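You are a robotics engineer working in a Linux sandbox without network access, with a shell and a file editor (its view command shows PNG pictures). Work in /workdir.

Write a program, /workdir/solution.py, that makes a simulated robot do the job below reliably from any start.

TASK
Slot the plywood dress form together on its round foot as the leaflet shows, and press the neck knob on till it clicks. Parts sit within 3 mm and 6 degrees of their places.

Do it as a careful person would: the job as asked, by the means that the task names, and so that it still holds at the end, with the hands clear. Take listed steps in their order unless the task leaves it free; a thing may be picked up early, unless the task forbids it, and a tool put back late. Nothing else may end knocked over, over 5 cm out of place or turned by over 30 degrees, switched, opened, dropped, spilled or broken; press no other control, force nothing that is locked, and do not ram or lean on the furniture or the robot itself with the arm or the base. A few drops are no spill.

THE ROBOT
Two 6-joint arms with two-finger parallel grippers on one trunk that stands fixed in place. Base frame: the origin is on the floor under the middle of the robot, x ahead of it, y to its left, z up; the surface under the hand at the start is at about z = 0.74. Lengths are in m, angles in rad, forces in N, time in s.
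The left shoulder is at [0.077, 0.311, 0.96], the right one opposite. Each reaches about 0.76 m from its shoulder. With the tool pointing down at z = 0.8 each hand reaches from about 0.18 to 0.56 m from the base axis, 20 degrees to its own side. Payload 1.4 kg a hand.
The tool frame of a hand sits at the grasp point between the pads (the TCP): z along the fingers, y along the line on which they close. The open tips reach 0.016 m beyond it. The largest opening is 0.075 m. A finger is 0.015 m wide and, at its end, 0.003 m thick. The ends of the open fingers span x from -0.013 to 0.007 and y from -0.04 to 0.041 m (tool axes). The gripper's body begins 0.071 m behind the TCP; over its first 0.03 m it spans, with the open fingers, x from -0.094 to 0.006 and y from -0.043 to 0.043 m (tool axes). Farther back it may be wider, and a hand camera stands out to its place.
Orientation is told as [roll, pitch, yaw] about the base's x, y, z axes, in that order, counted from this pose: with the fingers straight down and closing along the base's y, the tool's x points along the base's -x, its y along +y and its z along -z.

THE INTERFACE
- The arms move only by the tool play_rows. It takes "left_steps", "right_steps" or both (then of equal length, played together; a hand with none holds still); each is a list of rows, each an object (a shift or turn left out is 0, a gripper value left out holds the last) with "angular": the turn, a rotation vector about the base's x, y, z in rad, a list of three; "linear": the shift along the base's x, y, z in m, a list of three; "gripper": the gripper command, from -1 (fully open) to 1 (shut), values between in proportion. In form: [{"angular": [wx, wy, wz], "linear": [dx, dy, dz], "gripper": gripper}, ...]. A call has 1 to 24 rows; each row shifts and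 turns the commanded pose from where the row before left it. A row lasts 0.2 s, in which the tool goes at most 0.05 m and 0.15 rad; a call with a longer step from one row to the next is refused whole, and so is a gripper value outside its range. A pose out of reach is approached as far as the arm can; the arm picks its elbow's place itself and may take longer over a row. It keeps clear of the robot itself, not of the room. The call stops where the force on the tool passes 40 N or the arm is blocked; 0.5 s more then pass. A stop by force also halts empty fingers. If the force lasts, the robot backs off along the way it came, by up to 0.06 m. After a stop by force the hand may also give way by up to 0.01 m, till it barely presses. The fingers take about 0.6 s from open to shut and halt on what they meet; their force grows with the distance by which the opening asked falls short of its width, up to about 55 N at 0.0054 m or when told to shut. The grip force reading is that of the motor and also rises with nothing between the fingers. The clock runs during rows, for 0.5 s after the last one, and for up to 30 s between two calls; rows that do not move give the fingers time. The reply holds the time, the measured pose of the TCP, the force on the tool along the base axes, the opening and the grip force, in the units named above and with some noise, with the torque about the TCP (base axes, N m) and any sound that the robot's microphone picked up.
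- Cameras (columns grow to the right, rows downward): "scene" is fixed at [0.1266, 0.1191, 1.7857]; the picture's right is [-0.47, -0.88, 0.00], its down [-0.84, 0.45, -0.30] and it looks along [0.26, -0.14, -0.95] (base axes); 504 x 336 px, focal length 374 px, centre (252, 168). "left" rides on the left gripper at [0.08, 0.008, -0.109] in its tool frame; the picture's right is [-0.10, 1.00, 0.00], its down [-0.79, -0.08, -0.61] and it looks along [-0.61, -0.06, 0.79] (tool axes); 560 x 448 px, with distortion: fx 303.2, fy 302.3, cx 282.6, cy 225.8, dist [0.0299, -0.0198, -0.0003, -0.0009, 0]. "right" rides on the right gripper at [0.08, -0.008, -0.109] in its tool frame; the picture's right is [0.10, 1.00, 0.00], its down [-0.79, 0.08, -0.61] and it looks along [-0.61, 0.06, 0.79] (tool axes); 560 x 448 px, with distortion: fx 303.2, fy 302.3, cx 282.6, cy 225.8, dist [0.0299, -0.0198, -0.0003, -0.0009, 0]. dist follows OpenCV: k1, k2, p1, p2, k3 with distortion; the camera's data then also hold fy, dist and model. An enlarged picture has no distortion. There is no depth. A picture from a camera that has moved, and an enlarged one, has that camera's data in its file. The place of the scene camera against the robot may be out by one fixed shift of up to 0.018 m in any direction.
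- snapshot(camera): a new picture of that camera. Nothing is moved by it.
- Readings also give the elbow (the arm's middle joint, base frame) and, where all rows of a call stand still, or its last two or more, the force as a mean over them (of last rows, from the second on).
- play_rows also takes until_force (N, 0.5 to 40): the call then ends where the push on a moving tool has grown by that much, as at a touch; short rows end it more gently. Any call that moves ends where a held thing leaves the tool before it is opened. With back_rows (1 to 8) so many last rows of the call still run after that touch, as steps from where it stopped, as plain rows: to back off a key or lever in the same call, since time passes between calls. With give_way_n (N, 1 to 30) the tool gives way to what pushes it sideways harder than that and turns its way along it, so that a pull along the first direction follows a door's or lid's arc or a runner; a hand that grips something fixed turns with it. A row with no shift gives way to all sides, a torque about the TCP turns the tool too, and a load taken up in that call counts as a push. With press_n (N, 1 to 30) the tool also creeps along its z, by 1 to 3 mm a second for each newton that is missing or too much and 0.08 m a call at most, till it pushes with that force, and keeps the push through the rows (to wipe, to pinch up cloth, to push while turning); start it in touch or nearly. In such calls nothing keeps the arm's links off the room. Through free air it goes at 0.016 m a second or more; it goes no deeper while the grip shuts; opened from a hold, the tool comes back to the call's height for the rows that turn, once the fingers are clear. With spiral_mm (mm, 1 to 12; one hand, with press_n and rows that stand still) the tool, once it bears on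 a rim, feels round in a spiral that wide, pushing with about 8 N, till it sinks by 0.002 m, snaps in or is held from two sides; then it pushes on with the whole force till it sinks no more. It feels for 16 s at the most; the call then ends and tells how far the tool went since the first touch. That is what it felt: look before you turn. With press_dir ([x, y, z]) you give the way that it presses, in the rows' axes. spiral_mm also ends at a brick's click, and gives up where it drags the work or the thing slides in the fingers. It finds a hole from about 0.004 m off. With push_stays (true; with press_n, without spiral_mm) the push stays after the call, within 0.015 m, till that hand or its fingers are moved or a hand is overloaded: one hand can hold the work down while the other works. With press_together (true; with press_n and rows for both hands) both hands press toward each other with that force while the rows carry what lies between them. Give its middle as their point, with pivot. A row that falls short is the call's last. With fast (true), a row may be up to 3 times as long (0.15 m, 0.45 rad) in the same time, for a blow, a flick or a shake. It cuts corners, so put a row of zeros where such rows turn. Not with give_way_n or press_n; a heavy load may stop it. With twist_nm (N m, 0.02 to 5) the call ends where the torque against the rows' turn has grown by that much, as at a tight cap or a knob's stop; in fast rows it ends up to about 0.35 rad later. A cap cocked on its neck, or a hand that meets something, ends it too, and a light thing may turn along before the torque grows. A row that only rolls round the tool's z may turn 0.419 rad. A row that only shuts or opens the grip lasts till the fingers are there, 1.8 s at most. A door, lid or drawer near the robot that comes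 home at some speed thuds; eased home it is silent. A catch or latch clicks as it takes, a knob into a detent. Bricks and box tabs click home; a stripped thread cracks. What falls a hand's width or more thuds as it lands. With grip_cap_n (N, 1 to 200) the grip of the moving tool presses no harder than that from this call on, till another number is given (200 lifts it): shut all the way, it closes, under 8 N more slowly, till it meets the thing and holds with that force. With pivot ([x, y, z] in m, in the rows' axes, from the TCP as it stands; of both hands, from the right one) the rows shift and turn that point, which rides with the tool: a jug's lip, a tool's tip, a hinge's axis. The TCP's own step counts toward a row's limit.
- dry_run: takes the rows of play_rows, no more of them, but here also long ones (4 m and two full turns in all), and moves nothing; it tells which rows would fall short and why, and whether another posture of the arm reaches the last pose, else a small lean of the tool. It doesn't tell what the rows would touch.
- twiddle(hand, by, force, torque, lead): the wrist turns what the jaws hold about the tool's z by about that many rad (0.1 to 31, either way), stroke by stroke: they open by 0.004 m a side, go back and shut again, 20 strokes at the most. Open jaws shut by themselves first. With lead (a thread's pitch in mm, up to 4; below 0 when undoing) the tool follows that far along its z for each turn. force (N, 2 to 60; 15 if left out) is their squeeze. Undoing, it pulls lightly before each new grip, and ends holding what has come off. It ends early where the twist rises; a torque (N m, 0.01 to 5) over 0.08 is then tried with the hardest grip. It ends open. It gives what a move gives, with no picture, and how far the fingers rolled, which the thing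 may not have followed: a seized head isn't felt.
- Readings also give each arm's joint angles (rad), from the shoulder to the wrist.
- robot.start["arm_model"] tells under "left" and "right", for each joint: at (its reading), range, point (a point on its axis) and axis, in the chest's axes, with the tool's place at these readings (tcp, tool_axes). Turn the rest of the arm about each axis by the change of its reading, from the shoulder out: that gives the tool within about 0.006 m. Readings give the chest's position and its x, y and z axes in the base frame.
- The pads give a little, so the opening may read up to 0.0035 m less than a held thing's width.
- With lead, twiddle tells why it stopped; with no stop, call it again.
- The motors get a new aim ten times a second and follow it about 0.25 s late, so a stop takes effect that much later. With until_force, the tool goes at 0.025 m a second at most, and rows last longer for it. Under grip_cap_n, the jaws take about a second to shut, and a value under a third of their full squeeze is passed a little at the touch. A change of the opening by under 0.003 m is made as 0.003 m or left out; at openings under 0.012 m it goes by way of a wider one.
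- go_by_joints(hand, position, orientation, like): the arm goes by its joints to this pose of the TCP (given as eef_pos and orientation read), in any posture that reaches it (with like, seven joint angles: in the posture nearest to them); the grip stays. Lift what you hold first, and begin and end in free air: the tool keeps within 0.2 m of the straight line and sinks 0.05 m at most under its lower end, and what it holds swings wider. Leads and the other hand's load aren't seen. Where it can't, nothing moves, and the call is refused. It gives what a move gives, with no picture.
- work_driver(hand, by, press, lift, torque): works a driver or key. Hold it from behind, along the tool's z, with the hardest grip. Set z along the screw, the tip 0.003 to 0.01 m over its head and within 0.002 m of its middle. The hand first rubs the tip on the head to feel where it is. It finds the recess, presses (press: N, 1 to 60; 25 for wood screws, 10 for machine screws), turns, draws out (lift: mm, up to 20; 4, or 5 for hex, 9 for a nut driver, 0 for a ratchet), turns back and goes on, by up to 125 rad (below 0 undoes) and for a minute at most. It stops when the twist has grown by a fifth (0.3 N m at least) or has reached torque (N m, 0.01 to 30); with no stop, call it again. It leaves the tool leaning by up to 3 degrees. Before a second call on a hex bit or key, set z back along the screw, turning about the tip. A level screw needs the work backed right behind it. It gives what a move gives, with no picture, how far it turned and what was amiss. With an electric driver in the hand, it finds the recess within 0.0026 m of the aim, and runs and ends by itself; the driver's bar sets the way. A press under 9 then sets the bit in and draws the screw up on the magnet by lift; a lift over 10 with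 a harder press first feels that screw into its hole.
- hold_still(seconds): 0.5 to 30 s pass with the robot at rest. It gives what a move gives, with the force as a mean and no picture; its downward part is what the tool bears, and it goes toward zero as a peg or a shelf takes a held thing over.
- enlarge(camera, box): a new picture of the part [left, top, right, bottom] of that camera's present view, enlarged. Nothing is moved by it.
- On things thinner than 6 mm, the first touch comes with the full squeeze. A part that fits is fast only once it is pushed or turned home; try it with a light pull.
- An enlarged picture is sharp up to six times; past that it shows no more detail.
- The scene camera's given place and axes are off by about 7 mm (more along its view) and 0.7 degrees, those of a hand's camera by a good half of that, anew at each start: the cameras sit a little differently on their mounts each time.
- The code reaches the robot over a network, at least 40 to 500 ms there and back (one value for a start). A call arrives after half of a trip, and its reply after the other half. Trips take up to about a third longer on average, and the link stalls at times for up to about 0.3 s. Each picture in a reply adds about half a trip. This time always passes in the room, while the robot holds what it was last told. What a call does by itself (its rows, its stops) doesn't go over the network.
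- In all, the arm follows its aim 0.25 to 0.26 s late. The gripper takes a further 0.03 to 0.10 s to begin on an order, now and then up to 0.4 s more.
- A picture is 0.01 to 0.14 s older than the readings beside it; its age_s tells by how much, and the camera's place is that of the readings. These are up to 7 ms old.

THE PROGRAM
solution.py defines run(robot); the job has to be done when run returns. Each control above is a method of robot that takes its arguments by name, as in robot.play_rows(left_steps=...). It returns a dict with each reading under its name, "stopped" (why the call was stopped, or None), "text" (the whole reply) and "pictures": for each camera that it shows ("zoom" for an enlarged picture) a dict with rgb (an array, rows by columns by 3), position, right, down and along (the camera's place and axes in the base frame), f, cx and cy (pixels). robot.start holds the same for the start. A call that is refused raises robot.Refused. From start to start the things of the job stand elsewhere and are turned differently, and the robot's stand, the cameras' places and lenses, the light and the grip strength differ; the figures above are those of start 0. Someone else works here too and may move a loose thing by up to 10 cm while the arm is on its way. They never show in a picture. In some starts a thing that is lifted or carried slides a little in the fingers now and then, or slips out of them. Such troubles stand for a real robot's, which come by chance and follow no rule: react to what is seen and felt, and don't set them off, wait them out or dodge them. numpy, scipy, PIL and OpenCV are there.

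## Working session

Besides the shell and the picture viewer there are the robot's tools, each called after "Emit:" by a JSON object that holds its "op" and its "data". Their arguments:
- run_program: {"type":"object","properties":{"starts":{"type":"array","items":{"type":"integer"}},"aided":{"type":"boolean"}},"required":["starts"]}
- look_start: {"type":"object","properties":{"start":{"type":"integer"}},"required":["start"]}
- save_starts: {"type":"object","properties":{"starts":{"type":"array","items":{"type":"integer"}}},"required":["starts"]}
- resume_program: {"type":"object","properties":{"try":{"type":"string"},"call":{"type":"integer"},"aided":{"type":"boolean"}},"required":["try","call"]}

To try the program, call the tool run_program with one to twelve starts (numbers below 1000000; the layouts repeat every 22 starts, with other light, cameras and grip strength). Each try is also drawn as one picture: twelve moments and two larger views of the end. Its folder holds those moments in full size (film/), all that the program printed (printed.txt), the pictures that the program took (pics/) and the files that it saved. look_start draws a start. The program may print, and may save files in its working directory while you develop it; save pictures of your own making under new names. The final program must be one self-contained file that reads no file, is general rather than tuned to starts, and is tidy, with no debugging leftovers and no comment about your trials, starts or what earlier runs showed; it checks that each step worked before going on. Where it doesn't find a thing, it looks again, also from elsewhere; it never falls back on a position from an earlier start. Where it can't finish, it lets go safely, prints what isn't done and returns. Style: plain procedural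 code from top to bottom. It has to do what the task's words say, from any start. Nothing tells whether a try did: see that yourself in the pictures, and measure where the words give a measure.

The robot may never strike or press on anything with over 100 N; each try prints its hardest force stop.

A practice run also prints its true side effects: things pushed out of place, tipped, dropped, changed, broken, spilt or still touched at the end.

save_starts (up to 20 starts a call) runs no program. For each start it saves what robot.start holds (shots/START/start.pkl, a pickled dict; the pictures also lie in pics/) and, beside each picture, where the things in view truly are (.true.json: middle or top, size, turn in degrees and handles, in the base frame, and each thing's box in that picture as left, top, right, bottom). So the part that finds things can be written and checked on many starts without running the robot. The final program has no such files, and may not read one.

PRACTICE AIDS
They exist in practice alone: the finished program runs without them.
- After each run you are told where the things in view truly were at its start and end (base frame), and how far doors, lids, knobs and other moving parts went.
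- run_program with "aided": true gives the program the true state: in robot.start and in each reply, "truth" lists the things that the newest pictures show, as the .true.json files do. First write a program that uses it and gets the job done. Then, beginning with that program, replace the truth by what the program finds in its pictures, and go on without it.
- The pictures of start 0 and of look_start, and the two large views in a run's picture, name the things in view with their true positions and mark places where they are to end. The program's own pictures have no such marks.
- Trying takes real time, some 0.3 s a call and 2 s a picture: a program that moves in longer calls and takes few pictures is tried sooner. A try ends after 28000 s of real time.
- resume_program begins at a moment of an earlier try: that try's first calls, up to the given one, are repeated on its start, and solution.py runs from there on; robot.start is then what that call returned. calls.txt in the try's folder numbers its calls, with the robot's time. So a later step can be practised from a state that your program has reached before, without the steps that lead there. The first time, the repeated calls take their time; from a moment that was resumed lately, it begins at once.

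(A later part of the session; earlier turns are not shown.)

Emit:
{"op": "run_program", "data": {"starts": [95000,95001,95002,95003,95004,95005,95006,95007,95008,95009,95010,95011]}}

```text
start 95000: the program ran to its end; ended at 803 s after 514 calls; force stops 0; side effects: none; picture: runs/060_start95000/film.png
truly, at the start (base frame, m): weighted round foot middle [0.578, 0.062, 0.751], turned 7.0 degrees; short skirt panel middle [0.442, 0.299, 0.799], turned -84.0 degrees; tall skirt panel middle [0.596, 0.316, 0.811], turned -84.0 degrees; wide bodice panel middle [0.516, 0.358, 0.792], turned -84.0 degrees; narrow bodice panel middle [0.527, 0.257, 0.78], turned -84.0 degrees; large hoop middle [0.61, -0.165, 0.758], turned -90.0 degrees; middle hoop middle [0.47, -0.217, 0.758], turned -90.0 degrees; small hoop middle [0.5, -0.09, 0.758], turned -90.0 degrees; neck knob middle [0.551, -0.274, 0.761], turned 84.0 degrees; dress hoop board middle [0.54, -0.155, 0.748], turned -90.0 degrees; dress panel board middle [0.502, 0.306, 0.75], turned -84.0 degrees; cardboard base middle [0.575, -0.398, 0.745], turned 71.0 degrees
truly, at the end (base frame, m): weighted round foot middle [0.579, 0.061, 0.751], turned 17.0 degrees; short skirt panel middle [0.579, 0.061, 0.801], turned -73.0 degrees; tall skirt panel middle [0.58, 0.061, 0.813], turned -163.0 degrees; wide bodice panel middle [0.58, 0.06, 0.896], turned -73.0 degrees; narrow bodice panel middle [0.584, 0.061, 0.908], turned -163.0 degrees; large hoop middle [0.58, 0.062, 0.78], turned -52.0 degrees; middle hoop middle [0.579, 0.062, 0.806], turned -120.0 degrees; small hoop middle [0.58, 0.061, 0.83], turned -110.0 degrees; neck knob middle [0.58, 0.06, 0.941], turned 108.0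 degrees; dress panel board middle [0.502, 0.306, 0.75], turned -84.0 degrees; cardboard base middle [0.575, -0.398, 0.745], turned 71.0 degrees; dress hoop board middle [0.54, -0.155, 0.748], turned -90.0 degrees
setback: the middle hoop slipped out of the fingers
done: the knob has clicked

start 95001: the program ran to its end; ended at 662 s after 448 calls; force stops 0; side effects: none; picture: runs/060_start95001/film.png
truly, at the start (base frame, m): weighted round foot middle [0.565, -0.014, 0.751], turned -140.0 degrees; short skirt panel middle [0.467, 0.247, 0.799], turned -91.0 degrees; tall skirt panel middle [0.622, 0.243, 0.811], turned -91.0 degrees; wide bodice panel middle [0.548, 0.295, 0.792], turned -91.0 degrees; narrow bodice panel middle [0.546, 0.193, 0.78], turned -91.0 degrees; large hoop middle [0.61, -0.265, 0.758], turned -90.0 degrees; middle hoop middle [0.47, -0.317, 0.758], turned -90.0 degrees; small hoop middle [0.5, -0.19, 0.758], turned -90.0 degrees; neck knob middle [0.566, -0.375, 0.761], turned -32.0 degrees; dress hoop board middle [0.54, -0.255, 0.748], turned -90.0 degrees; dress panel board middle [0.527, 0.245, 0.75], turned -91.0 degrees; cardboard base middle [0.522, -0.496, 0.745], turned 78.0 degrees
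truly, at the end (base frame, m): weighted round foot middle [0.569, -0.014, 0.751], turned -166.0 degrees; short skirt panel middle [0.568, -0.014, 0.801], turned -166.0 degrees; tall skirt panel middle [0.568, -0.015, 0.813], turned -76.0 degrees; wide bodice panel middle [0.568, -0.015, 0.896], turned -166.0 degrees; narrow bodice panel middle [0.567, -0.011, 0.908], turned -76.0 degrees; large hoop middle [0.569, -0.014, 0.78], turned -49.0 degrees; middle hoop middle [0.568, -0.015, 0.806], turned -105.0 degrees; small hoop middle [0.568, -0.014, 0.83], turned -54.0 degrees; neck knob middle [0.568, -0.015, 0.941], turned 26.0 degrees; cardboard base middle [0.522, -0.496, 0.745], turned 78.0 degrees; dress panel board middle [0.527, 0.245, 0.75], turned -91.0 degrees; dress hoop board middle [0.54, -0.255, 0.748], turned -90.0 degrees
done: the knob has clicked

start 95002: the program ran to its end; ended at 1048 s after 606 calls; force stops 0; side effects: none; picture: runs/060_start95002/film.png
truly, at the start (base frame, m): weighted round foot middle [0.461, 0.086, 0.751], turned 167.0 degrees; short skirt panel middle [0.456, 0.322, 0.799], turned -89.0 degrees; tall skirt panel middle [0.611, 0.323, 0.811], turned -89.0 degrees; wide bodice panel middle [0.536, 0.373, 0.792], turned -89.0 degrees; narrow bodice panel middle [0.537, 0.271, 0.78], turned -89.0 degrees; large hoop middle [0.61, -0.165, 0.758], turned -90.0 degrees; middle hoop middle [0.47, -0.217, 0.758], turned -90.0 degrees; small hoop middle [0.5, -0.09, 0.758], turned -90.0 degrees; neck knob middle [0.441, 0.007, 0.753], turned 156.0 degrees; cardboard base middle [0.516, -0.401, 0.745], turned 75.0 degrees; dress panel board middle [0.516, 0.322, 0.75], turned -89.0 degrees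; dress hoop board middle [0.54, -0.155, 0.748], turned -90.0 degrees
truly, at the end (base frame, m): weighted round foot middle [0.462, 0.084, 0.751], turned 177.0 degrees; short skirt panel middle [0.462, 0.084, 0.801], turned -93.0 degrees; tall skirt panel middle [0.462, 0.084, 0.813], turned 177.0 degrees; wide bodice panel middle [0.462, 0.084, 0.896], turned -93.0 degrees; narrow bodice panel middle [0.466, 0.083, 0.908], turned 177.0 degrees; large hoop middle [0.463, 0.083, 0.78], turned -65.0 degrees; middle hoop middle [0.462, 0.084, 0.806], turned 95.0 degrees; small hoop middle [0.462, 0.084, 0.83], turned -35.0 degrees; neck knob middle [0.462, 0.084, 0.942], turned 145.0 degrees; cardboard base middle [0.516, -0.401, 0.745], turned 75.0 degrees; dress panel board middle [0.516, 0.322, 0.75], turned -90.0 degrees; dress hoop board middle [0.54, -0.155, 0.748], turned -90.0 degrees
setback: the knob is not where it was
setback: the right hand was held up
setback: the right hand was held up
done: the knob has clicked

start 95003: the program ran to its end; ended at 951 s after 527 calls; force stops 0; side effects: none; picture: runs/060_start95003/film.png
truly, at the start (base frame, m): weighted round foot middle [0.487, 0.07, 0.751], turned 27.0 degrees; short skirt panel middle [0.449, 0.313, 0.799], turned -73.0 degrees; tall skirt panel middle [0.597, 0.358, 0.811], turned -73.0 degrees; wide bodice panel middle [0.511, 0.384, 0.792], turned -73.0 degrees; narrow bodice panel middle [0.54, 0.287, 0.78], turned -73.0 degrees; large hoop middle [0.622, -0.167, 0.758], turned -90.0 degrees; middle hoop middle [0.482, -0.219, 0.758], turned -90.0 degrees; small hoop middle [0.512, -0.092, 0.758], turned -90.0 degrees; neck knob middle [0.363, -0.184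, 0.753], turned 105.0 degrees; cardboard base middle [0.539, -0.407, 0.745], turned 100.0 degrees; dress panel board middle [0.506, 0.331, 0.75], turned -73.0 degrees
truly, at the end (base frame, m): weighted round foot middle [0.487, 0.07, 0.751], turned 26.0 degrees; short skirt panel middle [0.487, 0.069, 0.801], turned -153.0 degrees; tall skirt panel middle [0.487, 0.069, 0.813], turned -63.0 degrees; wide bodice panel middle [0.488, 0.069, 0.896], turned -153.0 degrees; narrow bodice panel middle [0.486, 0.072, 0.908], turned -63.0 degrees; large hoop middle [0.487, 0.069, 0.78], turned -11.0 degrees; middle hoop middle [0.487, 0.068, 0.806], turned -95.0 degrees; small hoop middle [0.487, 0.07, 0.83], turned -31.0 degrees; neck knob middle [0.488, 0.069, 0.941], turned 143.0 degrees; dress panel board middle [0.506, 0.331, 0.75], turned -73.0 degrees; cardboard base middle [0.539, -0.407, 0.745], turned 100.0 degrees; dress hoop board middle [0.552, -0.157, 0.748], turned -90.0 degrees
setback: the knob is not where it was
done: the knob has clicked

start 95004: the program ran to its end; ended at 849 s after 548 calls; force stops 0; side effects: none; picture: runs/060_start95004/film.png
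truly, at the start (base frame, m): weighted round foot middle [0.518, 0.025, 0.751], turned -72.0 degrees; short skirt panel middle [0.455, 0.262, 0.799], turned -91.0 degrees; tall skirt panel middle [0.61, 0.258, 0.811], turned -91.0 degrees; wide bodice panel middle [0.536, 0.31, 0.792], turned -91.0 degrees; narrow bodice panel middle [0.533, 0.209, 0.78], turned -91.0 degrees; large hoop middle [0.61, -0.215, 0.758], turned -90.0 degrees; middle hoop middle [0.47, -0.267, 0.758], turned -90.0 degrees; small hoop middle [0.5, -0.14, 0.758], turned -90.0 degrees; neck knob middle [0.554, -0.306, 0.761], turned 139.0 degrees; cardboard base middle [0.498, -0.429, 0.745], turned 100.0 degrees; dress panel board middle [0.515, 0.261, 0.75], turned -91.0 degrees; dress hoop board middle [0.54, -0.205, 0.748], turned -90.0 degrees
truly, at the end (base frame, m): weighted round foot middle [0.518, 0.025, 0.751], turned -72.0 degrees; short skirt panel middle [0.517, 0.025, 0.801], turned -162.0 degrees; tall skirt panel middle [0.517, 0.026, 0.813], turned -72.0 degrees; wide bodice panel middle [0.517, 0.025, 0.896], turned -162.0 degrees; narrow bodice panel middle [0.516, 0.028, 0.908], turned -72.0 degrees; large hoop middle [0.516, 0.025, 0.78], turned -27.0 degrees; middle hoop middle [0.518, 0.025, 0.806], turned -4.0 degrees; small hoop middle [0.518, 0.025, 0.83], turned -25.0 degrees; neck knob middle [0.517, 0.025, 0.941], turned -135.0 degrees; cardboard base middle [0.498, -0.429, 0.745], turned 100.0 degrees; dress panel board middle [0.514, 0.261, 0.75], turned -91.0 degrees; dress hoop board middle [0.54, -0.205, 0.748], turned -90.0 degrees
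done: the knob has clicked

start 95005: the program ran to its end; ended at 722 s after 432 calls; force stops 0; side effects: none; picture: runs/060_start95005/film.png
truly, at the start (base frame, m): weighted round foot middle [0.476, 0.0, 0.751], turned -79.0 degrees; short skirt panel middle [0.457, 0.272, 0.799], turned -88.0 degrees; tall skirt panel middle [0.612, 0.277, 0.811], turned -88.0 degrees; wide bodice panel middle [0.536, 0.325, 0.792], turned -88.0 degrees; narrow bodice panel middle [0.539, 0.223, 0.78], turned -88.0 degrees; large hoop middle [0.616, -0.223, 0.758], turned -90.0 degrees; middle hoop middle [0.476, -0.274, 0.758], turned -90.0 degrees; small hoop middle [0.507, -0.147, 0.758], turned -90.0 degrees; neck knob middle [0.571, -0.312, 0.761], turned -125.0 degrees; dress hoop board middle [0.546, -0.212, 0.748], turned -90.0 degrees; dress panel board middle [0.517, 0.274, 0.75], turned -88.0 degrees; cardboard base middle [0.503, -0.433, 0.745], turned 79.0 degrees
truly, at the end (base frame, m): weighted round foot middle [0.478, 0.002, 0.751], turned -80.0 degrees; short skirt panel middle [0.477, 0.002, 0.801], turned -170.0 degrees; tall skirt panel middle [0.478, 0.002, 0.813], turned -80.0 degrees; wide bodice panel middle [0.477, 0.002, 0.896], turned -170.0 degrees; narrow bodice panel middle [0.476, 0.005, 0.908], turned -79.0 degrees; large hoop middle [0.477, 0.002, 0.78], turned -23.0 degrees; middle hoop middle [0.477, 0.001, 0.806], turned -122.0 degrees; small hoop middle [0.478, 0.002, 0.83], turned -42.0 degrees; neck knob middle [0.477, 0.001, 0.941], turned -75.0 degrees; cardboard base middle [0.503, -0.433, 0.745], turned 79.0 degrees; dress panel board middle [0.517, 0.274, 0.75], turned -88.0 degrees; dress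 hoop board middle [0.546, -0.212, 0.748], turned -90.0 degrees
done: the knob has clicked

start 95006: the program ran to its end; ended at 815 s after 507 calls; force stops 0; side effects: none; picture: runs/060_start95006/film.png
truly, at the start (base frame, m): weighted round foot middle [0.531, 0.041, 0.751], turned -117.0 degrees; short skirt panel middle [0.469, 0.301, 0.799], turned -100.0 degrees; tall skirt panel middle [0.622, 0.273, 0.811], turned -100.0 degrees; wide bodice panel middle [0.557, 0.336, 0.792], turned -100.0 degrees; narrow bodice panel middle [0.539, 0.236, 0.78], turned -100.0 degrees; large hoop middle [0.605, -0.212, 0.758], turned -89.0 degrees; middle hoop middle [0.466, -0.266, 0.758], turned -89.0 degrees; small hoop middle [0.494, -0.139, 0.758], turned -89.0 degrees; neck knob middle [0.362, -0.289, 0.753], turned -15.0 degrees; dress hoop board middle [0.535, -0.203, 0.748], turned -89.0 degrees; dress panel board middle [0.528, 0.29, 0.75], turned -100.0 degrees; cardboard base middle [0.622, -0.46, 0.745], turned 95.0 degrees
truly, at the end (base frame, m): weighted round foot middle [0.534, 0.04, 0.751], turned -70.0 degrees; short skirt panel middle [0.534, 0.04, 0.801], turned -71.0 degrees; tall skirt panel middle [0.534, 0.04, 0.813], turned -160.0 degrees; wide bodice panel middle [0.534, 0.04, 0.896], turned -70.0 degrees; narrow bodice panel middle [0.537, 0.041, 0.908], turned -160.0 degrees; large hoop middle [0.534, 0.041, 0.78], turned -43.0 degrees; middle hoop middle [0.534, 0.04, 0.806], turned -32.0 degrees; small hoop middle [0.534, 0.04, 0.83], turned -43.0 degrees; neck knob middle [0.534, 0.04, 0.941], turned 83.0 degrees; dress panel board middle [0.528, 0.29, 0.75], turned -100.0 degrees; dress hoop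 board middle [0.535, -0.203, 0.748], turned -89.0 degrees; cardboard base middle [0.622, -0.46, 0.745], turned 95.0 degrees
done: the knob has clicked

start 95007: the program ran to its end; ended at 684 s after 445 calls; force stops 0; side effects: none; picture: runs/060_start95007/film.png
truly, at the start (base frame, m): weighted round foot middle [0.47, 0.026, 0.751], turned 142.0 degrees; short skirt panel middle [0.454, 0.255, 0.799], turned -91.0 degrees; tall skirt panel middle [0.609, 0.252, 0.811], turned -91.0 degrees; wide bodice panel middle [0.535, 0.304, 0.792], turned -91.0 degrees; narrow bodice panel middle [0.533, 0.202, 0.78], turned -91.0 degrees; large hoop middle [0.61, -0.215, 0.758], turned -90.0 degrees; middle hoop middle [0.47, -0.267, 0.758], turned -90.0 degrees; small hoop middle [0.5, -0.14, 0.758], turned -90.0 degrees; neck knob middle [0.588, -0.327, 0.761], turned -84.0 degrees; dress hoop board middle [0.54, -0.205, 0.748], turned -90.0 degrees; dress panel board middle [0.514, 0.254, 0.75], turned -91.0 degrees
truly, at the end (base frame, m): weighted round foot middle [0.471, 0.024, 0.751], turned 120.0 degrees; short skirt panel middle [0.472, 0.024, 0.801], turned -150.0 degrees; tall skirt panel middle [0.471, 0.024, 0.813], turned -60.0 degrees; wide bodice panel middle [0.472, 0.025, 0.896], turned -149.0 degrees; narrow bodice panel middle [0.47, 0.028, 0.908], turned -59.0 degrees; large hoop middle [0.472, 0.024, 0.78], turned -7.0 degrees; middle hoop middle [0.472, 0.024, 0.806], turned -92.0 degrees; small hoop middle [0.471, 0.025, 0.83], turned -23.0 degrees; neck knob middle [0.472, 0.025, 0.941], turned -9.0 degrees; dress panel board middle [0.514, 0.254, 0.75], turned -91.0 degrees; cardboard base middle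 [0.584, -0.457, 0.745], turned 74.0 degrees; dress hoop board middle [0.54, -0.205, 0.748], turned -90.0 degrees
done: the knob has clicked

start 95008: the program ran to its end; ended at 801 s after 475 calls; force stops 0; side effects: none; picture: runs/060_start95008/film.png
truly, at the start (base frame, m): weighted round foot middle [0.541, 0.037, 0.751], turned -66.0 degrees; short skirt panel middle [0.489, 0.301, 0.799], turned -92.0 degrees; tall skirt panel middle [0.644, 0.296, 0.811], turned -92.0 degrees; wide bodice panel middle [0.571, 0.348, 0.792], turned -92.0 degrees; narrow bodice panel middle [0.567, 0.247, 0.78], turned -92.0 degrees; large hoop middle [0.61, -0.215, 0.758], turned -90.0 degrees; middle hoop middle [0.47, -0.267, 0.758], turned -90.0 degrees; small hoop middle [0.5, -0.14, 0.758], turned -90.0 degrees; neck knob middle [0.413, -0.135, 0.761], turned 79.0 degrees; cardboard base middle [0.48, -0.423, 0.745], turned 89.0 degrees; dress panel board middle [0.549, 0.299, 0.75], turned -92.0 degrees; dress hoop board middle [0.54, -0.205, 0.748], turned -90.0 degrees
truly, at the end (base frame, m): weighted round foot middle [0.542, 0.037, 0.751], turned -66.0 degrees; short skirt panel middle [0.541, 0.037, 0.801], turned -156.0 degrees; tall skirt panel middle [0.542, 0.037, 0.813], turned -66.0 degrees; wide bodice panel middle [0.542, 0.037, 0.896], turned -156.0 degrees; narrow bodice panel middle [0.541, 0.04, 0.908], turned -66.0 degrees; large hoop middle [0.542, 0.037, 0.78], turned 17.0 degrees; middle hoop middle [0.541, 0.037, 0.806], turned -22.0 degrees; small hoop middle [0.542, 0.036, 0.83], turned -39.0 degrees; neck knob middle [0.542, 0.037, 0.941], turned 148.0 degrees; cardboard base middle [0.48, -0.423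, 0.745], turned 89.0 degrees; dress panel board middle [0.549, 0.299, 0.75], turned -92.0 degrees; dress hoop board middle [0.54, -0.205, 0.748], turned -90.0 degrees
done: the knob has clicked

start 95009: the program ran to its end; ended at 907 s after 523 calls; force stops 0; side effects: none; picture: runs/060_start95009/film.png
truly, at the start (base frame, m): weighted round foot middle [0.498, 0.033, 0.751], turned -30.0 degrees; short skirt panel middle [0.474, 0.296, 0.799], turned -95.0 degrees; tall skirt panel middle [0.629, 0.283, 0.811], turned -95.0 degrees; wide bodice panel middle [0.558, 0.339, 0.792], turned -95.0 degrees; narrow bodice panel middle [0.55, 0.238, 0.78], turned -95.0 degrees; large hoop middle [0.61, -0.215, 0.758], turned -90.0 degrees; middle hoop middle [0.47, -0.267, 0.758], turned -90.0 degrees; small hoop middle [0.5, -0.14, 0.758], turned -90.0 degrees; neck knob middle [0.327, -0.117, 0.753], turned -85.0 degrees; cardboard base middle [0.576, -0.457, 0.745], turned 61.0 degrees; dress panel board middle [0.534, 0.291, 0.75], turned -95.0 degrees; dress hoop board middle [0.54, -0.205, 0.748], turned -90.0 degrees
truly, at the end (base frame, m): weighted round foot middle [0.499, 0.03, 0.751], turned -4.0 degrees; short skirt panel middle [0.499, 0.03, 0.801], turned -94.0 degrees; tall skirt panel middle [0.499, 0.03, 0.813], turned 176.0 degrees; wide bodice panel middle [0.5, 0.031, 0.896], turned -94.0 degrees; narrow bodice panel middle [0.503, 0.031, 0.908], turned 175.0 degrees; large hoop middle [0.5, 0.031, 0.78], turned -67.0 degrees; middle hoop middle [0.499, 0.03, 0.806], turned -27.0 degrees; small hoop middle [0.499, 0.031, 0.83], turned -39.0 degrees; neck knob middle [0.5, 0.031, 0.942], turned -152.0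 degrees; dress panel board middle [0.534, 0.291, 0.75], turned -95.0 degrees; cardboard base middle [0.576, -0.457, 0.745], turned 61.0 degrees; dress hoop board middle [0.54, -0.205, 0.748], turned -90.0 degrees
done: the knob has clicked

start 95010: the program ran to its end; ended at 856 s after 526 calls; force stops 0; side effects: none; picture: runs/060_start95010/film.png
truly, at the start (base frame, m): weighted round foot middle [0.516, 0.042, 0.751], turned 130.0 degrees; short skirt panel middle [0.476, 0.292, 0.799], turned -90.0 degrees; tall skirt panel middle [0.631, 0.293, 0.811], turned -90.0 degrees; wide bodice panel middle [0.556, 0.342, 0.792], turned -90.0 degrees; narrow bodice panel middle [0.556, 0.241, 0.78], turned -90.0 degrees; large hoop middle [0.61, -0.219, 0.758], turned -92.0 degrees; middle hoop middle [0.468, -0.267, 0.758], turned -92.0 degrees; small hoop middle [0.502, -0.141, 0.758], turned -92.0 degrees; neck knob middle [0.361, -0.235, 0.753], turned -76.0 degrees; dress hoop board middle [0.54, -0.207, 0.748], turned -92.0 degrees; dress panel board middle [0.536, 0.292, 0.75], turned -90.0 degrees
truly, at the end (base frame, m): weighted round foot middle [0.517, 0.042, 0.751], turned 120.0 degrees; short skirt panel middle [0.518, 0.042, 0.801], turned -150.0 degrees; tall skirt panel middle [0.518, 0.042, 0.813], turned -60.0 degrees; wide bodice panel middle [0.517, 0.042, 0.896], turned -151.0 degrees; narrow bodice panel middle [0.516, 0.045, 0.908], turned -60.0 degrees; large hoop middle [0.517, 0.042, 0.78], turned -40.0 degrees; middle hoop middle [0.517, 0.042, 0.806], turned -41.0 degrees; small hoop middle [0.518, 0.042, 0.83], turned -38.0 degrees; neck knob middle [0.517, 0.042, 0.941], turned 158.0 degrees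; cardboard base middle [0.549, -0.461, 0.745], turned 77.0 degrees; dress panel board middle [0.536, 0.292, 0.75], turned -90.0 degrees; dress hoop board middle [0.54, -0.207, 0.748], turned -92.0 degrees
done: the knob has clicked

start 95011: the program ran to its end; ended at 765 s after 488 calls; force stops 0; side effects: none; picture: runs/060_start95011/film.png
truly, at the start (base frame, m): weighted round foot middle [0.468, 0.153, 0.751], turned -106.0 degrees; short skirt panel middle [0.485, 0.387, 0.799], turned -91.0 degrees; tall skirt panel middle [0.64, 0.383, 0.811], turned -91.0 degrees; wide bodice panel middle [0.566, 0.435, 0.792], turned -91.0 degrees; narrow bodice panel middle [0.563, 0.334, 0.78], turned -91.0 degrees; large hoop middle [0.61, -0.115, 0.758], turned -90.0 degrees; middle hoop middle [0.47, -0.167, 0.758], turned -90.0 degrees; small hoop middle [0.5, -0.04, 0.758], turned -90.0 degrees; neck knob middle [0.408, -0.055, 0.761], turned 2.0 degrees; cardboard base middle [0.618, -0.344, 0.745], turned 103.0 degrees; dress panel board middle [0.545, 0.386, 0.75], turned -91.0 degrees; dress hoop board middle [0.54, -0.105, 0.748], turned -90.0 degrees
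truly, at the end (base frame, m): weighted round foot middle [0.47, 0.153, 0.751], turned -88.0 degrees; short skirt panel middle [0.469, 0.152, 0.801], turned -87.0 degrees; tall skirt panel middle [0.469, 0.152, 0.813], turned -178.0 degrees; wide bodice panel middle [0.47, 0.152, 0.896], turned -88.0 degrees; narrow bodice panel middle [0.473, 0.152, 0.908], turned -178.0 degrees; large hoop middle [0.469, 0.152, 0.78], turned -77.0 degrees; middle hoop middle [0.469, 0.153, 0.806], turned -144.0 degrees; small hoop middle [0.469, 0.152, 0.83], turned -120.0 degrees; neck knob middle [0.47, 0.152, 0.941], turned 74.0 degrees; dress panel board middle [0.544, 0.386, 0.75], turned -92.0 degrees; cardboard base middle [0.618, -0.344, 0.745], turned 103.0 degrees
done: the knob has clicked
```

View /workdir/runs/060_start95002/film.png

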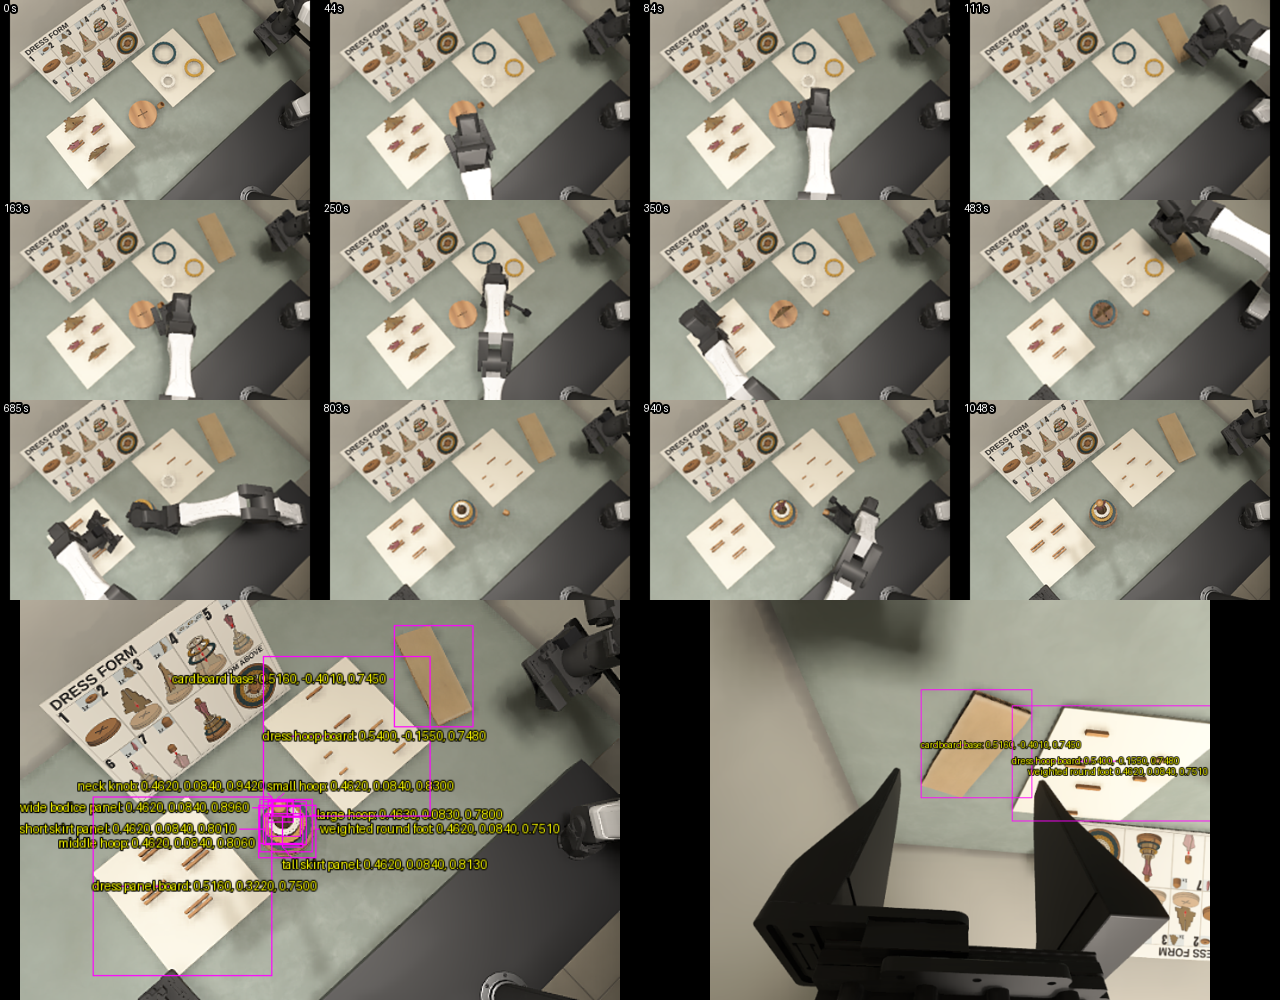

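```bash
cd /workdir/runs/060_start95002; ls; cat printed.txt; wc -l calls.txt; sed -n 440,606p calls.txt | cut -c1-170
```

```text
calls.txt
film
film.png
pics
printed.txt
solution.py
setback: the knob is not where it was
setback: the right hand was held up
setback: the right hand was held up
done: the knob has clicked
606 calls.txt
440 784.5 s play_rows
441 784.6 s enlarge
442 785.2 s enlarge
443 786.7 s play_rows
444 788.9 s play_rows
445 788.9 s enlarge
446 789.6 s enlarge
447 790.3 s dry_run
448 794.3 s play_rows
449 794.4 s dry_run
450 799.8 s play_rows
451 803.0 s play_rows
452 804.6 s play_rows
453 804.8 s dry_run
454 808.9 s play_rows
455 809.0 s enlarge
456 810.7 s play_rows
457 810.8 s enlarge
458 812.2 s play_rows
459 812.2 s enlarge
460 813.5 s play_rows
461 815.2 s play_rows
462 815.3 s enlarge
463 815.9 s dry_run
464 821.2 s play_rows
465 822.6 s play_rows
466 822.8 s dry_run
467 828.1 s play_rows
468 828.2 s enlarge
469 828.7 s enlarge
470 830.6 s play_rows
471 832.2 s play_rows
472 832.2 s enlarge
473 832.8 s enlarge
474 834.4 s play_rows
475 834.5 s enlarge
476 835.1 s enlarge
477 836.9 s play_rows
478 837.0 s enlarge
479 837.6 s enlarge
480 839.0 s play_rows
481 840.8 s play_rows
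482 840.8 s enlarge
483 841.5 s enlarge
484 842.0 s dry_run
485 847.4 s play_rows
486 848.5 s play_rows
487 848.6 s dry_run
488 854.1 s play_rows
489 854.9 s play_rows
490 856.1 s play_rows
491 856.2 s dry_run
492 861.0 s play_rows
493 861.0 s enlarge
494 862.8 s play_rows
495 862.9 s enlarge
496 864.3 s play_rows
497 864.3 s enlarge
498 865.6 s play_rows
499 867.3 s play_rows
500 867.4 s enlarge
501 868.0 s dry_run
502 873.4 s play_rows
503 874.9 s play_rows
504 875.1 s dry_run
505 880.5 s play_rows
506 882.9 s play_rows
507 882.9 s enlarge
508 883.4 s enlarge
509 885.5 s play_rows
510 887.2 s play_rows
511 889.0 s play_rows
512 890.8 s play_rows
513 892.6 s play_rows
514 892.6 s enlarge
515 893.1 s enlarge
516 895.1 s play_rows
517 895.2 s enlarge
518 895.7 s enlarge
519 897.5 s play_rows
520 897.5 s enlarge
521 898.1 s enlarge
522 899.3 s play_rows
523 899.3 s enlarge
524 899.9 s enlarge
525 900.4 s enlarge
526 900.9 s enlarge
527 903.0 s play_rows
528 903.1 s enlarge
529 903.6 s enlarge
530 905.0 s play_rows
531 906.8 s play_rows
532 906.8 s enlarge
533 907.4 s enlarge
534 907.9 s dry_run
535 913.3 s play_rows
536 915.7 s play_rows
537 915.8 s dry_run
538 919.9 s play_rows
539 924.5 s play_rows
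540 924.8 s dry_run
541 930.1 s play_rows
542 935.3 s play_rows
543 935.3 s enlarge
544 937.0 s play_rows
545 937.1 s enlarge
546 938.5 s play_rows
547 938.5 s enlarge
548 940.2 s play_rows
549 941.9 s play_rows
550 942.0 s enlarge
551 943.9 s dry_run
552 949.3 s play_rows
553 954.6 s play_rows
554 957.8 s play_rows
555 958.0 s dry_run
556 961.6 s play_rows
557 961.6 s enlarge
558 962.1 s enlarge
559 964.1 s play_rows
560 965.9 s play_rows
561 967.6 s play_rows
562 969.4 s play_rows
563 971.1 s play_rows
564 972.9 s play_rows
565 973.0 s enlarge
566 973.5 s enlarge
567 975.3 s play_rows
568 975.4 s enlarge
569 975.9 s enlarge
570 977.3 s play_rows
571 979.1 s play_rows
572 979.1 s enlarge
573 979.7 s enlarge
574 980.2 s dry_run
575 983.8 s play_rows
576 984.0 s dry_run
577 989.4 s play_rows
578 992.0 s play_rows
579 994.4 s play_rows
580 994.6 s dry_run
581 1000.0 s play_rows
582 1001.4 s play_rows
583 1001.4 s enlarge
584 1003.0 s play_rows
585 1003.0 s enlarge
586 1004.5 s play_rows
587 1004.6 s enlarge
588 1006.3 s play_rows
589 1011.4 s play_rows
590 1012.4 s play_rows
591 1014.1 s play_rows
592 1015.1 s play_rows
593 1015.3 s dry_run
594 1020.6 s play_rows
595 1022.0 s play_rows
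596 1022.1 s enlarge
597 1023.5 s dry_run
598 1028.9 s play_rows
599 1030.3 s play_rows
600 1030.5 s dry_run
601 1035.8 s play_rows
602 1038.6 s play_rows
603 1038.6 s enlarge
604 1040.0 s dry_run
605 1045.3 s play_rows
606 1048.1 s play_rows
```

```bash
cd /workdir/runs/060_start95002; sed -n 225,400p calls.txt | cut -c1-170 | paste - - - - | column -t | cut -c1-200; ls pics | wc -l; ls film; grep -n "held up" -B22 -A6 /workdir/dev/src/*.py | cut -d- -f2- | cut -c1-140
```

```text
390
00_0s.png
01_44s.png
02_84s.png
03_111s.png
04_163s.png
05_250s.png
06_350s.png
07_483s.png
08_685s.png
09_803s.png
10_940s.png
11_1048s.png
48-    return world['reply'][hand + '_opening']
49-
50-
51-def lag(world, hand):
52-    """How many mm the tool is short of its command; the soft arm presses with a newton for every four."""
53-    return apart(world['told'][hand], world['aim'][hand])[0]
54-
55-
56-def slacken(world, hand):
57-    """Take the command back to where the tool is, so that it presses on nothing."""
58-    play(world, hand, rows_between(world['aim'][hand], world['told'][hand], 0.01))
59-    world['aim'][hand] = world['told'][hand]
60-
61-
62-def move(world, hand, rows, leeway=15):
63-    """Play rows and make sure that the hand followed them and still has its load."""
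64-    stopped, name = cut_short(play(world, hand, rows)), held_by(world, hand)
65-    if name and world['reply'][hand + '_opening'] < MM:
66-        forget(world, name)
67-        raise Setback(f'the {name} slipped out of the fingers')
68-    if stopped or lag(world, hand) > leeway:
69-        slacken(world, hand)
/workdir/dev/src/f_motion.py:70:        raise Setback(f'the {hand} hand was held up')
71-
72-
73-def aim_for(world, hand, T):
74-    """The reading at which the tool truly has this pose."""
75-    return arm_chain(hand, joints_for(world, hand, T)[0])[2]
76-bash: column: command not found
```

```bash
cd /workdir/runs/060_start95002; sed -n 225,400p calls.txt | sed 's/play_rows/P/;s/enlarge/E/;s/dry_run/D/;s/ s / /' | paste - - - - - - - - ; sed -n 1,200p /workdir/dev/src/f_motion.py
```

```text
225 405.7 D	226 411.1 P	227 414.9 P	228 415.0 D	229 420.4 P	230 422.1 P	231 422.2 E	232 423.9 P
233 423.9 E	234 425.3 P	235 426.3 P	236 428.0 P	237 428.1 E	238 428.7 D	239 433.5 P	240 434.4 P
241 434.7 D	242 438.5 P	243 438.5 E	244 439.0 E	245 441.2 P	246 443.0 P	247 444.7 P	248 446.5 P
249 446.5 E	250 447.0 E	251 449.2 P	252 449.2 E	253 449.7 E	254 451.8 P	255 451.9 E	256 452.3 E
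257 456.3 P	258 456.4 E	259 456.9 E	260 458.8 P	261 458.8 E	262 459.4 E	263 461.8 P	264 463.5 P
265 463.6 E	266 464.2 E	267 465.8 P	268 465.8 E	269 466.4 E	270 467.8 P	271 471.4 P	272 471.4 E
273 471.9 E	274 472.5 D	275 477.0 P	276 477.2 D	277 482.6 P	278 486.4 P	279 491.8 P	280 492.0 D
281 497.3 P	282 499.4 P	283 499.4 E	284 501.2 P	285 501.3 E	286 502.7 P	287 504.4 P	288 505.4 P
289 507.2 P	290 507.2 E	291 509.3 D	292 514.7 P	293 520.0 P	294 524.2 P	295 524.4 D	296 529.7 P
297 531.9 P	298 531.9 E	299 532.5 E	300 535.3 P	301 537.1 P	302 538.9 P	303 540.6 P	304 542.4 P
305 544.1 P	306 544.2 E	307 544.8 E	308 547.3 P	309 549.1 P	310 550.7 P	311 552.5 P	312 554.3 P
313 556.0 P	314 556.1 E	315 556.6 E	316 558.1 P	317 558.9 P	318 559.6 P	319 560.4 P	320 561.1 P
321 561.9 P	322 562.0 E	323 562.3 D	324 564.9 P	325 564.9 E	326 565.6 D	327 571.0 P	328 572.3 P
329 576.9 E	330 607.0 D	331 612.3 P	332 615.9 P	333 618.0 P	334 619.3 P	335 621.7 P	336 621.7 E
337 623.1 P	338 623.2 D	339 628.5 P	340 630.1 P	341 630.1 E	342 630.7 D	343 635.9 P	344 648.4 P
345 648.6 D	346 653.9 P	347 656.3 P	348 656.3 E	349 658.1 P	350 658.2 E	351 659.6 P	352 661.4 P
353 662.3 P	354 664.1 P	355 664.1 E	356 664.8 D	357 670.1 P	358 670.9 P	359 671.1 D	360 675.5 P
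361 675.5 E	362 676.1 E	363 678.1 P	364 679.9 P	365 681.6 P	366 681.6 E	367 682.1 E	368 685.4 P
369 685.4 E	370 686.0 E	371 686.6 E	372 687.3 E	373 689.2 P	374 689.2 E	375 689.8 E	376 691.4 P
377 691.4 E	378 691.9 E	379 693.4 P	380 696.4 P	381 696.4 E	382 697.0 E	383 697.6 D	384 701.9 P
385 702.1 D	386 707.4 P	387 711.0 P	388 714.2 P	389 714.3 D	390 719.7 P	391 722.0 P	392 722.1 E
393 723.8 P	394 723.9 E	395 725.3 P	396 726.8 P	397 728.5 P	398 728.6 E	399 729.1 D	400 733.7 P
# ---------------------------------------------------------------- motion

def cut_short(reply):
    return reply['stopped'] or 'out of reach' in reply['text']


def play(world, hand, rows, **options):
    """Run rows in calls of an allowed length and keep track of the commanded pose; returns the last reply."""
    for k in range(0, len(rows), 24):
        reply = world['robot'].play_rows(**{hand + '_steps': rows[k:k + 24]}, **options)
        world['reply'] = {**world['reply'], **reply}
        for each in HANDS:
            note_tool(world, each, read_pose(world['reply'], each))
        if cut_short(reply):
            break
    aim = world['aim'][hand]
    for row in rows:
        aim = pose(spin(row.get('angular', 0 * X)) @ aim[:3, :3], aim[:3, 3] + row.get('linear', 0))
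    world['aim'][hand] = world['told'][hand] if cut_short(reply) else aim
    return reply


def row_between(A, B, share=1):
    rotation = Rotation.from_matrix(B[:3, :3] @ A[:3, :3].T).as_rotvec()
    return {'linear': ((B - A)[:3, 3] * share).tolist(), 'angular': (rotation * share).tolist()}


def rows_between(A, B, step):
    distance, angle = apart(A, B)
    count = int(max(distance * MM / step, np.radians(angle) / min(4 * step, 0.14))) + 1
    return [row_between(A, B, 1 / count)] * count


def follow(poses, step):
    return [row for A, B in zip(poses, poses[1:]) for row in rows_between(A, B, step)]


def set_fingers(world, hand, opening):
    """Ask for an opening and return the one reached."""
    order = float(np.clip(1 - 2 * opening / WIDEST, -1, 1))
    return play(world, hand, [{'gripper': order}])[hand + '_opening']


def shut_gently(world, hand):
    """Shut the fingers with growing force and return the opening reached."""
    for force in (4, 8, 12, 200):
        play(world, hand, [{'gripper': 1}] + [{}] * 4, grip_cap_n=force)
    return world['reply'][hand + '_opening']


def lag(world, hand):
    """How many mm the tool is short of its command; the soft arm presses with a newton for every four."""
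    return apart(world['told'][hand], world['aim'][hand])[0]


def slacken(world, hand):
    """Take the command back to where the tool is, so that it presses on nothing."""
    play(world, hand, rows_between(world['aim'][hand], world['told'][hand], 0.01))
    world['aim'][hand] = world['told'][hand]


def move(world, hand, rows, leeway=15):
    """Play rows and make sure that the hand followed them and still has its load."""
    stopped, name = cut_short(play(world, hand, rows)), held_by(world, hand)
    if name and world['reply'][hand + '_opening'] < MM:
        forget(world, name)
        raise Setback(f'the {name} slipped out of the fingers')
    if stopped or lag(world, hand) > leeway:
        slacken(world, hand)
        raise Setback(f'the {hand} hand was held up')


def aim_for(world, hand, T):
    """The reading at which the tool truly has this pose."""
    return arm_chain(hand, joints_for(world, hand, T)[0])[2]


def nudge(world, hand, T, step=0.007, leeway=15):
    """Move the tool straight to a true pose."""
    move(world, hand, rows_between(world['told'][hand], aim_for(world, hand, T), step), leeway)


def settle(world, hand, T, tolerance, point=np.zeros(3), lift=0.01):
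    """Bring a point of the tool within so many mm of where this pose has it, always from above.

    Friction holds each joint short of its aim, but by the same amount after every descent.
    """
    for gain in (1, 1, 0.8, 0.8, 0.6, 0.6):
        told, aim = world['told'][hand], aim_for(world, hand, T)
        error = (apply(aim, point) - apply(told, point)) * [1, 1, 0.3] / MM
        if np.linalg.norm(error) < tolerance and apart(told, aim)[1] < 0.2 + tolerance:
            break
        leaning = max(0, (told - world['aim'][hand])[2, 3] - 0.005)
        aim = shifted(told @ from_twist(gain * to_twist(inverse(told) @ aim)), Z * leaning)
        over = shifted(aim, Z * lift)
        move(world, hand, rows_between(told, over, 0.008) + rows_between(over, aim, 0.003))


def rise(world, hand, height):
    nudge(world, hand, shifted(where(world, hand), Z * height))


def other_hand(hand):
    return next(each for each in HANDS if each != hand)


def surroundings(world, hand, ignore=(), sweep=0):
    """What a hand has to keep clear of: the things as solids, and as balls the other arm, sinking by the sweep."""
    other = other_hand(hand)
    solids = [(inverse(where(world, name)), solid, middle(world, name), radius_of(name)) for name in things(world)
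              if name not in ignore and world['parent'][name] != hand
              for solid in SHAPES[name]['solids'] + world['stands'].get(name, [])]
    joints = arm_chain(other, arm_joints(other, world['told'][other])[0])[0]
    arm = np.c_[np.r_[np.linspace(joints[2], joints[3], 6), joints[4:5]], np.full(7, 0.045)]
    balls = gripper_balls(world['reply'][other + '_opening'])
    balls = np.r_[thinned(balls, 50), BALLS]
    balls = np.r_[arm, np.c_[apply(where(world, other), balls[:, :3]), balls[:, 3] + 0.015]]
    return solids, np.concatenate([balls - [0, 0, depth, 0] for depth in np.arange(0, sweep + 0.02, 0.03)])


def clearance(around, balls, T):
    """How far balls that ride with the tool at this pose stay from the table and all around."""
    solids, other_arm = around
    points, radii = apply(T, balls[:, :3]), balls[:, 3]
    gap = (np.minimum(points[:, 2] - TABLE, SIDE - np.abs(points[:, 1])) - radii).min()
    for into, solid, centre, radius in solids:
        near = np.linalg.norm(points - centre, axis=1) - radii - radius < gap
        if near.any():
            gap = min(gap, (solid_distance(solid, apply(into, points[near])) - radii[near]).min())
    few = np.r_[0:len(points):17, np.nonzero(radii > 0.02)[0]]
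    between = np.linalg.norm(points[few, None] - other_arm[:, :3], axis=2) - radii[few, None] - other_arm[:, 3]
    return min(gap, between.min())


def hand_balls(world, hand):
    """The hand as it is now, with what it holds."""
    balls, name = gripper_balls(world['reply'][hand + '_opening']), held_by(world, hand)
    if not name:
        return balls
    load = apply(relative(world, hand, name)[0], thinned(SHAPES[name]['edges'], 200)[:, :3])
    return np.r_[balls, np.c_[load, np.zeros(len(load))]]


def home(hand):
    return pose(tool_axes(0, 20), (0.29, 0.42 * HANDS[hand], 0.99))


def route(world, hand, stops):
    """The joint readings along each leg of a way through these poses; no legs if one of them is out of reach."""
    corners = [joints_for(world, hand, T) for T in stops]
    if any(margin < 0.002 and apart(T, stops[0])[0] > 1 for T, (_, margin) in zip(stops, corners)):
        return []
    return [np.linspace(a, b, 2 * int(np.abs((b - a) * [0.55, 0.5, 0.45, 0.3, 0.2, 0.13]).max() / 0.024) + 3)
            for (a, _), (b, _) in zip(corners, corners[1:]) if np.any(a != b)]


def tool_poses(world, hand, readings):
    return [world['told'][hand]] + [arm_chain(hand, joints)[2] for joints in readings]


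def raised(T, height):
    return shifted(T, Z * max(0, height - T[2, 3]))


def detours(hand, start, goal):
    """Stops to try between two poses: across at the height of the higher one, at others, by way of home, at random."""
    level = min(max(start[2, 3], goal[2, 3]), 0.99) * (np.linalg.norm((goal - start)[:2, 3]) > 0.03)
    for between in ([], [home(hand)]):
        for height in sorted([level, 0, *np.arange(0.85, 1.1, 0.04)], key=lambda height: abs(height - level - 0.005)):
            yield [raised(start, height), *between, raised(goal, height)]
    for _ in range(80):
        up, down = (raised(T, RANDOM.uniform(0.75, 1)) for T in (start, goal))
        out, back = (shifted(T, RANDOM.normal(0.2 * (home(hand) - T)[:3, 3], (0.06, 0.06, 0.02))) for T in (up, down))
        yield [up, out, back, down]


def clear_ways(world, hand, goal):
    """Ways to a pose that gain room as they leave its ends: first the roomy ones, then the tight ones."""
    start, around, balls = where(world, hand), surroundings(world, hand), hand_balls(world, hand)
    ends, tight = [(T[:3, 3], clearance(around, balls, T)) for T in (start, goal)], []
    for stops in detours(hand, start, goal):
        legs, least = route(world, hand, [start, *stops, goal]), 1
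        for T in (true_tool(world, hand, joints) for leg in legs for joints in leg[1:]):
            scant, ample = (min([most] + [gap - less + slope * np.linalg.norm(T[:3, 3] - end) for end, gap in ends])
                            for most, less, slope in ((0.012, 0.003, 0.1), (0.025, 0.001, 0.2)))
            least = min(least, (clearance(around, balls, T) - scant) / (ample - scant))
            if least < 0:
                break
        if legs and least >= 1:
            yield legs
        elif legs and least >= 0:
            tight.append((least, legs))
    yield from (legs for _, legs in sorted(tight, key=lambda entry: -entry[0]))


def arms_meet(world, hand, legs, sweep):
    """Whether the robot would meet itself on these legs, or at their end while the other hand sinks by the sweep."""
    other = other_hand(hand)
    way = tool_poses(world, hand, [joints for leg in legs for joints in thinned(leg, 18 // len(legs) + 1)[1:]])
    way.append(shifted(way[-1], unit((world['told'][other] - way[-1])[:3, 3]) * 0.015 * (sweep > 0)))
```

```bash
cd /workdir/runs/060_start95002; ls pics | tr '\n' ' ' | cut -c1-3500; cat /workdir/dev/mont.py | head -30
```

```text
000_left.json 000_left.png 000_right.json 000_right.png 000_scene.json 000_scene.png 009_zoom.json 009_zoom.png 013_zoom.json 013_zoom.png 014_zoom.json 014_zoom.png 015_zoom.json 015_zoom.png 021_zoom.json 021_zoom.png 025_zoom.json 025_zoom.png 033_zoom.json 033_zoom.png 034_zoom.json 034_zoom.png 038_zoom.json 038_zoom.png 039_zoom.json 039_zoom.png 049_zoom.json 049_zoom.png 058_zoom.json 058_zoom.png 062_zoom.json 062_zoom.png 071_zoom.json 071_zoom.png 082_zoom.json 082_zoom.png 084_zoom.json 084_zoom.png 101_zoom.json 101_zoom.png 104_zoom.json 104_zoom.png 114_zoom.json 114_zoom.png 123_zoom.json 123_zoom.png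 125_zoom.json 125_zoom.png 128_zoom.json 128_zoom.png 133_zoom.json 133_zoom.png 134_zoom.json 134_zoom.png 144_zoom.json 144_zoom.png 145_zoom.json 145_zoom.png 153_zoom.json 153_zoom.png 155_zoom.json 155_zoom.png 157_zoom.json 157_zoom.png 160_zoom.json 160_zoom.png 167_zoom.json 167_zoom.png 168_zoom.json 168_zoom.png 171_zoom.json 171_zoom.png 172_zoom.json 172_zoom.png 174_zoom.json 174_zoom.png 175_zoom.json 175_zoom.png 178_zoom.json 178_zoom.png 179_zoom.json 179_zoom.png 182_zoom.json 182_zoom.png 183_zoom.json 183_zoom.png 195_zoom.json 195_zoom.png 197_zoom.json 197_zoom.png 199_zoom.json 199_zoom.png 205_zoom.json 205_zoom.png 212_zoom.json 212_zoom.png 215_zoom.json 215_zoom.png 217_zoom.json 217_zoom.png 221_zoom.json 221_zoom.png 229_zoom.json 229_zoom.png 230_zoom.json 230_zoom.png 233_zoom.json 233_zoom.png 234_zoom.json 234_zoom.png 236_zoom.json 236_zoom.png 237_zoom.json 237_zoom.png 239_zoom.json 239_zoom.png 240_zoom.json 240_zoom.png 242_zoom.json 242_zoom.png 243_zoom.json 243_zoom.png 245_zoom.json 245_zoom.png 246_zoom.json 246_zoom.png 249_zoom.json 249_zoom.png 250_zoom.json 250_zoom.png 252_zoom.json 252_zoom.png 253_zoom.json 253_zoom.png 256_zoom.json 256_zoom.png 257_zoom.json 257_zoom.png 268_zoom.json 268_zoom.png 270_zoom.json 270_zoom.png 274_zoom.json 274_zoom.png 281_zoom.json 281_zoom.png 282_zoom.json 282_zoom.png 287_zoom.json 287_zoom.png 288_zoom.json 288_zoom.png 290_zoom.json 290_zoom.png 291_zoom.json 291_zoom.png 293_zoom.json 293_zoom.png 294_zoom.json 294_zoom.png 297_zoom.json 297_zoom.png 298_zoom.json 298_zoom.png 300_zoom.json 300_zoom.png 301_zoom.json 301_zoom.png 304_zoom.json 304_zoom.png 305_zoom.json 305_zoom.png 307_zoom.json 307_zoom.png 308_zoom.json 308_zoom.png 311_zoom.json 311_zoom.png 312_zoom.json 312_zoom.png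 323_zoom.json 323_zoom.png 325_zoom.json 325_zoom.png 330_zoom.json 330_zoom.png 339_zoom.json 339_zoom.png 340_zoom.json 340_zoom.png 348_zoom.json 348_zoom.png 349_zoom.json 349_zoom.png 356_zoom.json 356_zoom.png 357_zoom.json 357_zoom.png 364_zoom.json 364_zoom.png 367_zoom.json 367_zoom.png 372_zoom.json 372_zoom.png 380_zoom.json 380_zoom.png 385_zoom.json 385_zoom.png 393_zoom.json 393_zoom.png 395_zoom.json 395_zoom.png 400_zoom.json 400_zoom.png 406_zoom.json 406_zoom.png 407_zoom.json 407_zoom.png 411_zoom.json 411_zoom.png 412_zoom.json 412_zoom.png 415_zoom.json 415_zoom.png 416_zoom.json 416_zoom.png 417_zoom.json 417_zoom.png 418_zoom.json 418_zoom.png 420_zoom.json 420_zoom.png 421_zoom.json 421_zoom.png 423_zoom.json 423_zoom.png 424_zoom.json 424_zoom.png 427_zoom.json 427_zoom.png 428_zoom.json 428_zoom.png 439_zoom.json 439_zoom.png 441_zoom.json 441_zoom.png 445_zoom.json 445_zoom.png 450_zoom.json 450_zoom.png 451_zoom.json 451_zoom.png 457_zoom.json 457_zoom.png 458_zoom.json 458_zoom.png 465_zoom.json 465_zoom.png 466_zoom.json
import sys,glob
from PIL import Image, ImageDraw
def mont(fs,out,cols=3,flip=False,scale=1):
    ims=[Image.open(f).convert('RGB') for f in fs]
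    ims=[im.rotate(180) if flip and im.size[0]==560 else im for im in ims]
    if scale!=1: ims=[im.resize((int(im.width*scale),int(im.height*scale)),Image.LANCZOS) for im in ims]
    w=max(i.width for i in ims); h=max(i.height for i in ims)
    W=Image.new('RGB',(w*min(cols,len(ims)),h*((len(ims)+cols-1)//cols)))
    for i,im in enumerate(ims):
        ImageDraw.Draw(im).text((3,3),fs[i].split('/')[-1],fill=(255,0,0)); W.paste(im,((i%cols)*w,(i//cols)*h))
    W.save(out)
if __name__=='__main__':
    import os
    mont(sys.argv[2:],sys.argv[1],cols=int(os.environ.get('COLS',3)),flip=bool(int(os.environ.get('FLIP',1))),scale=float(os.environ.get('SC',1)))
```

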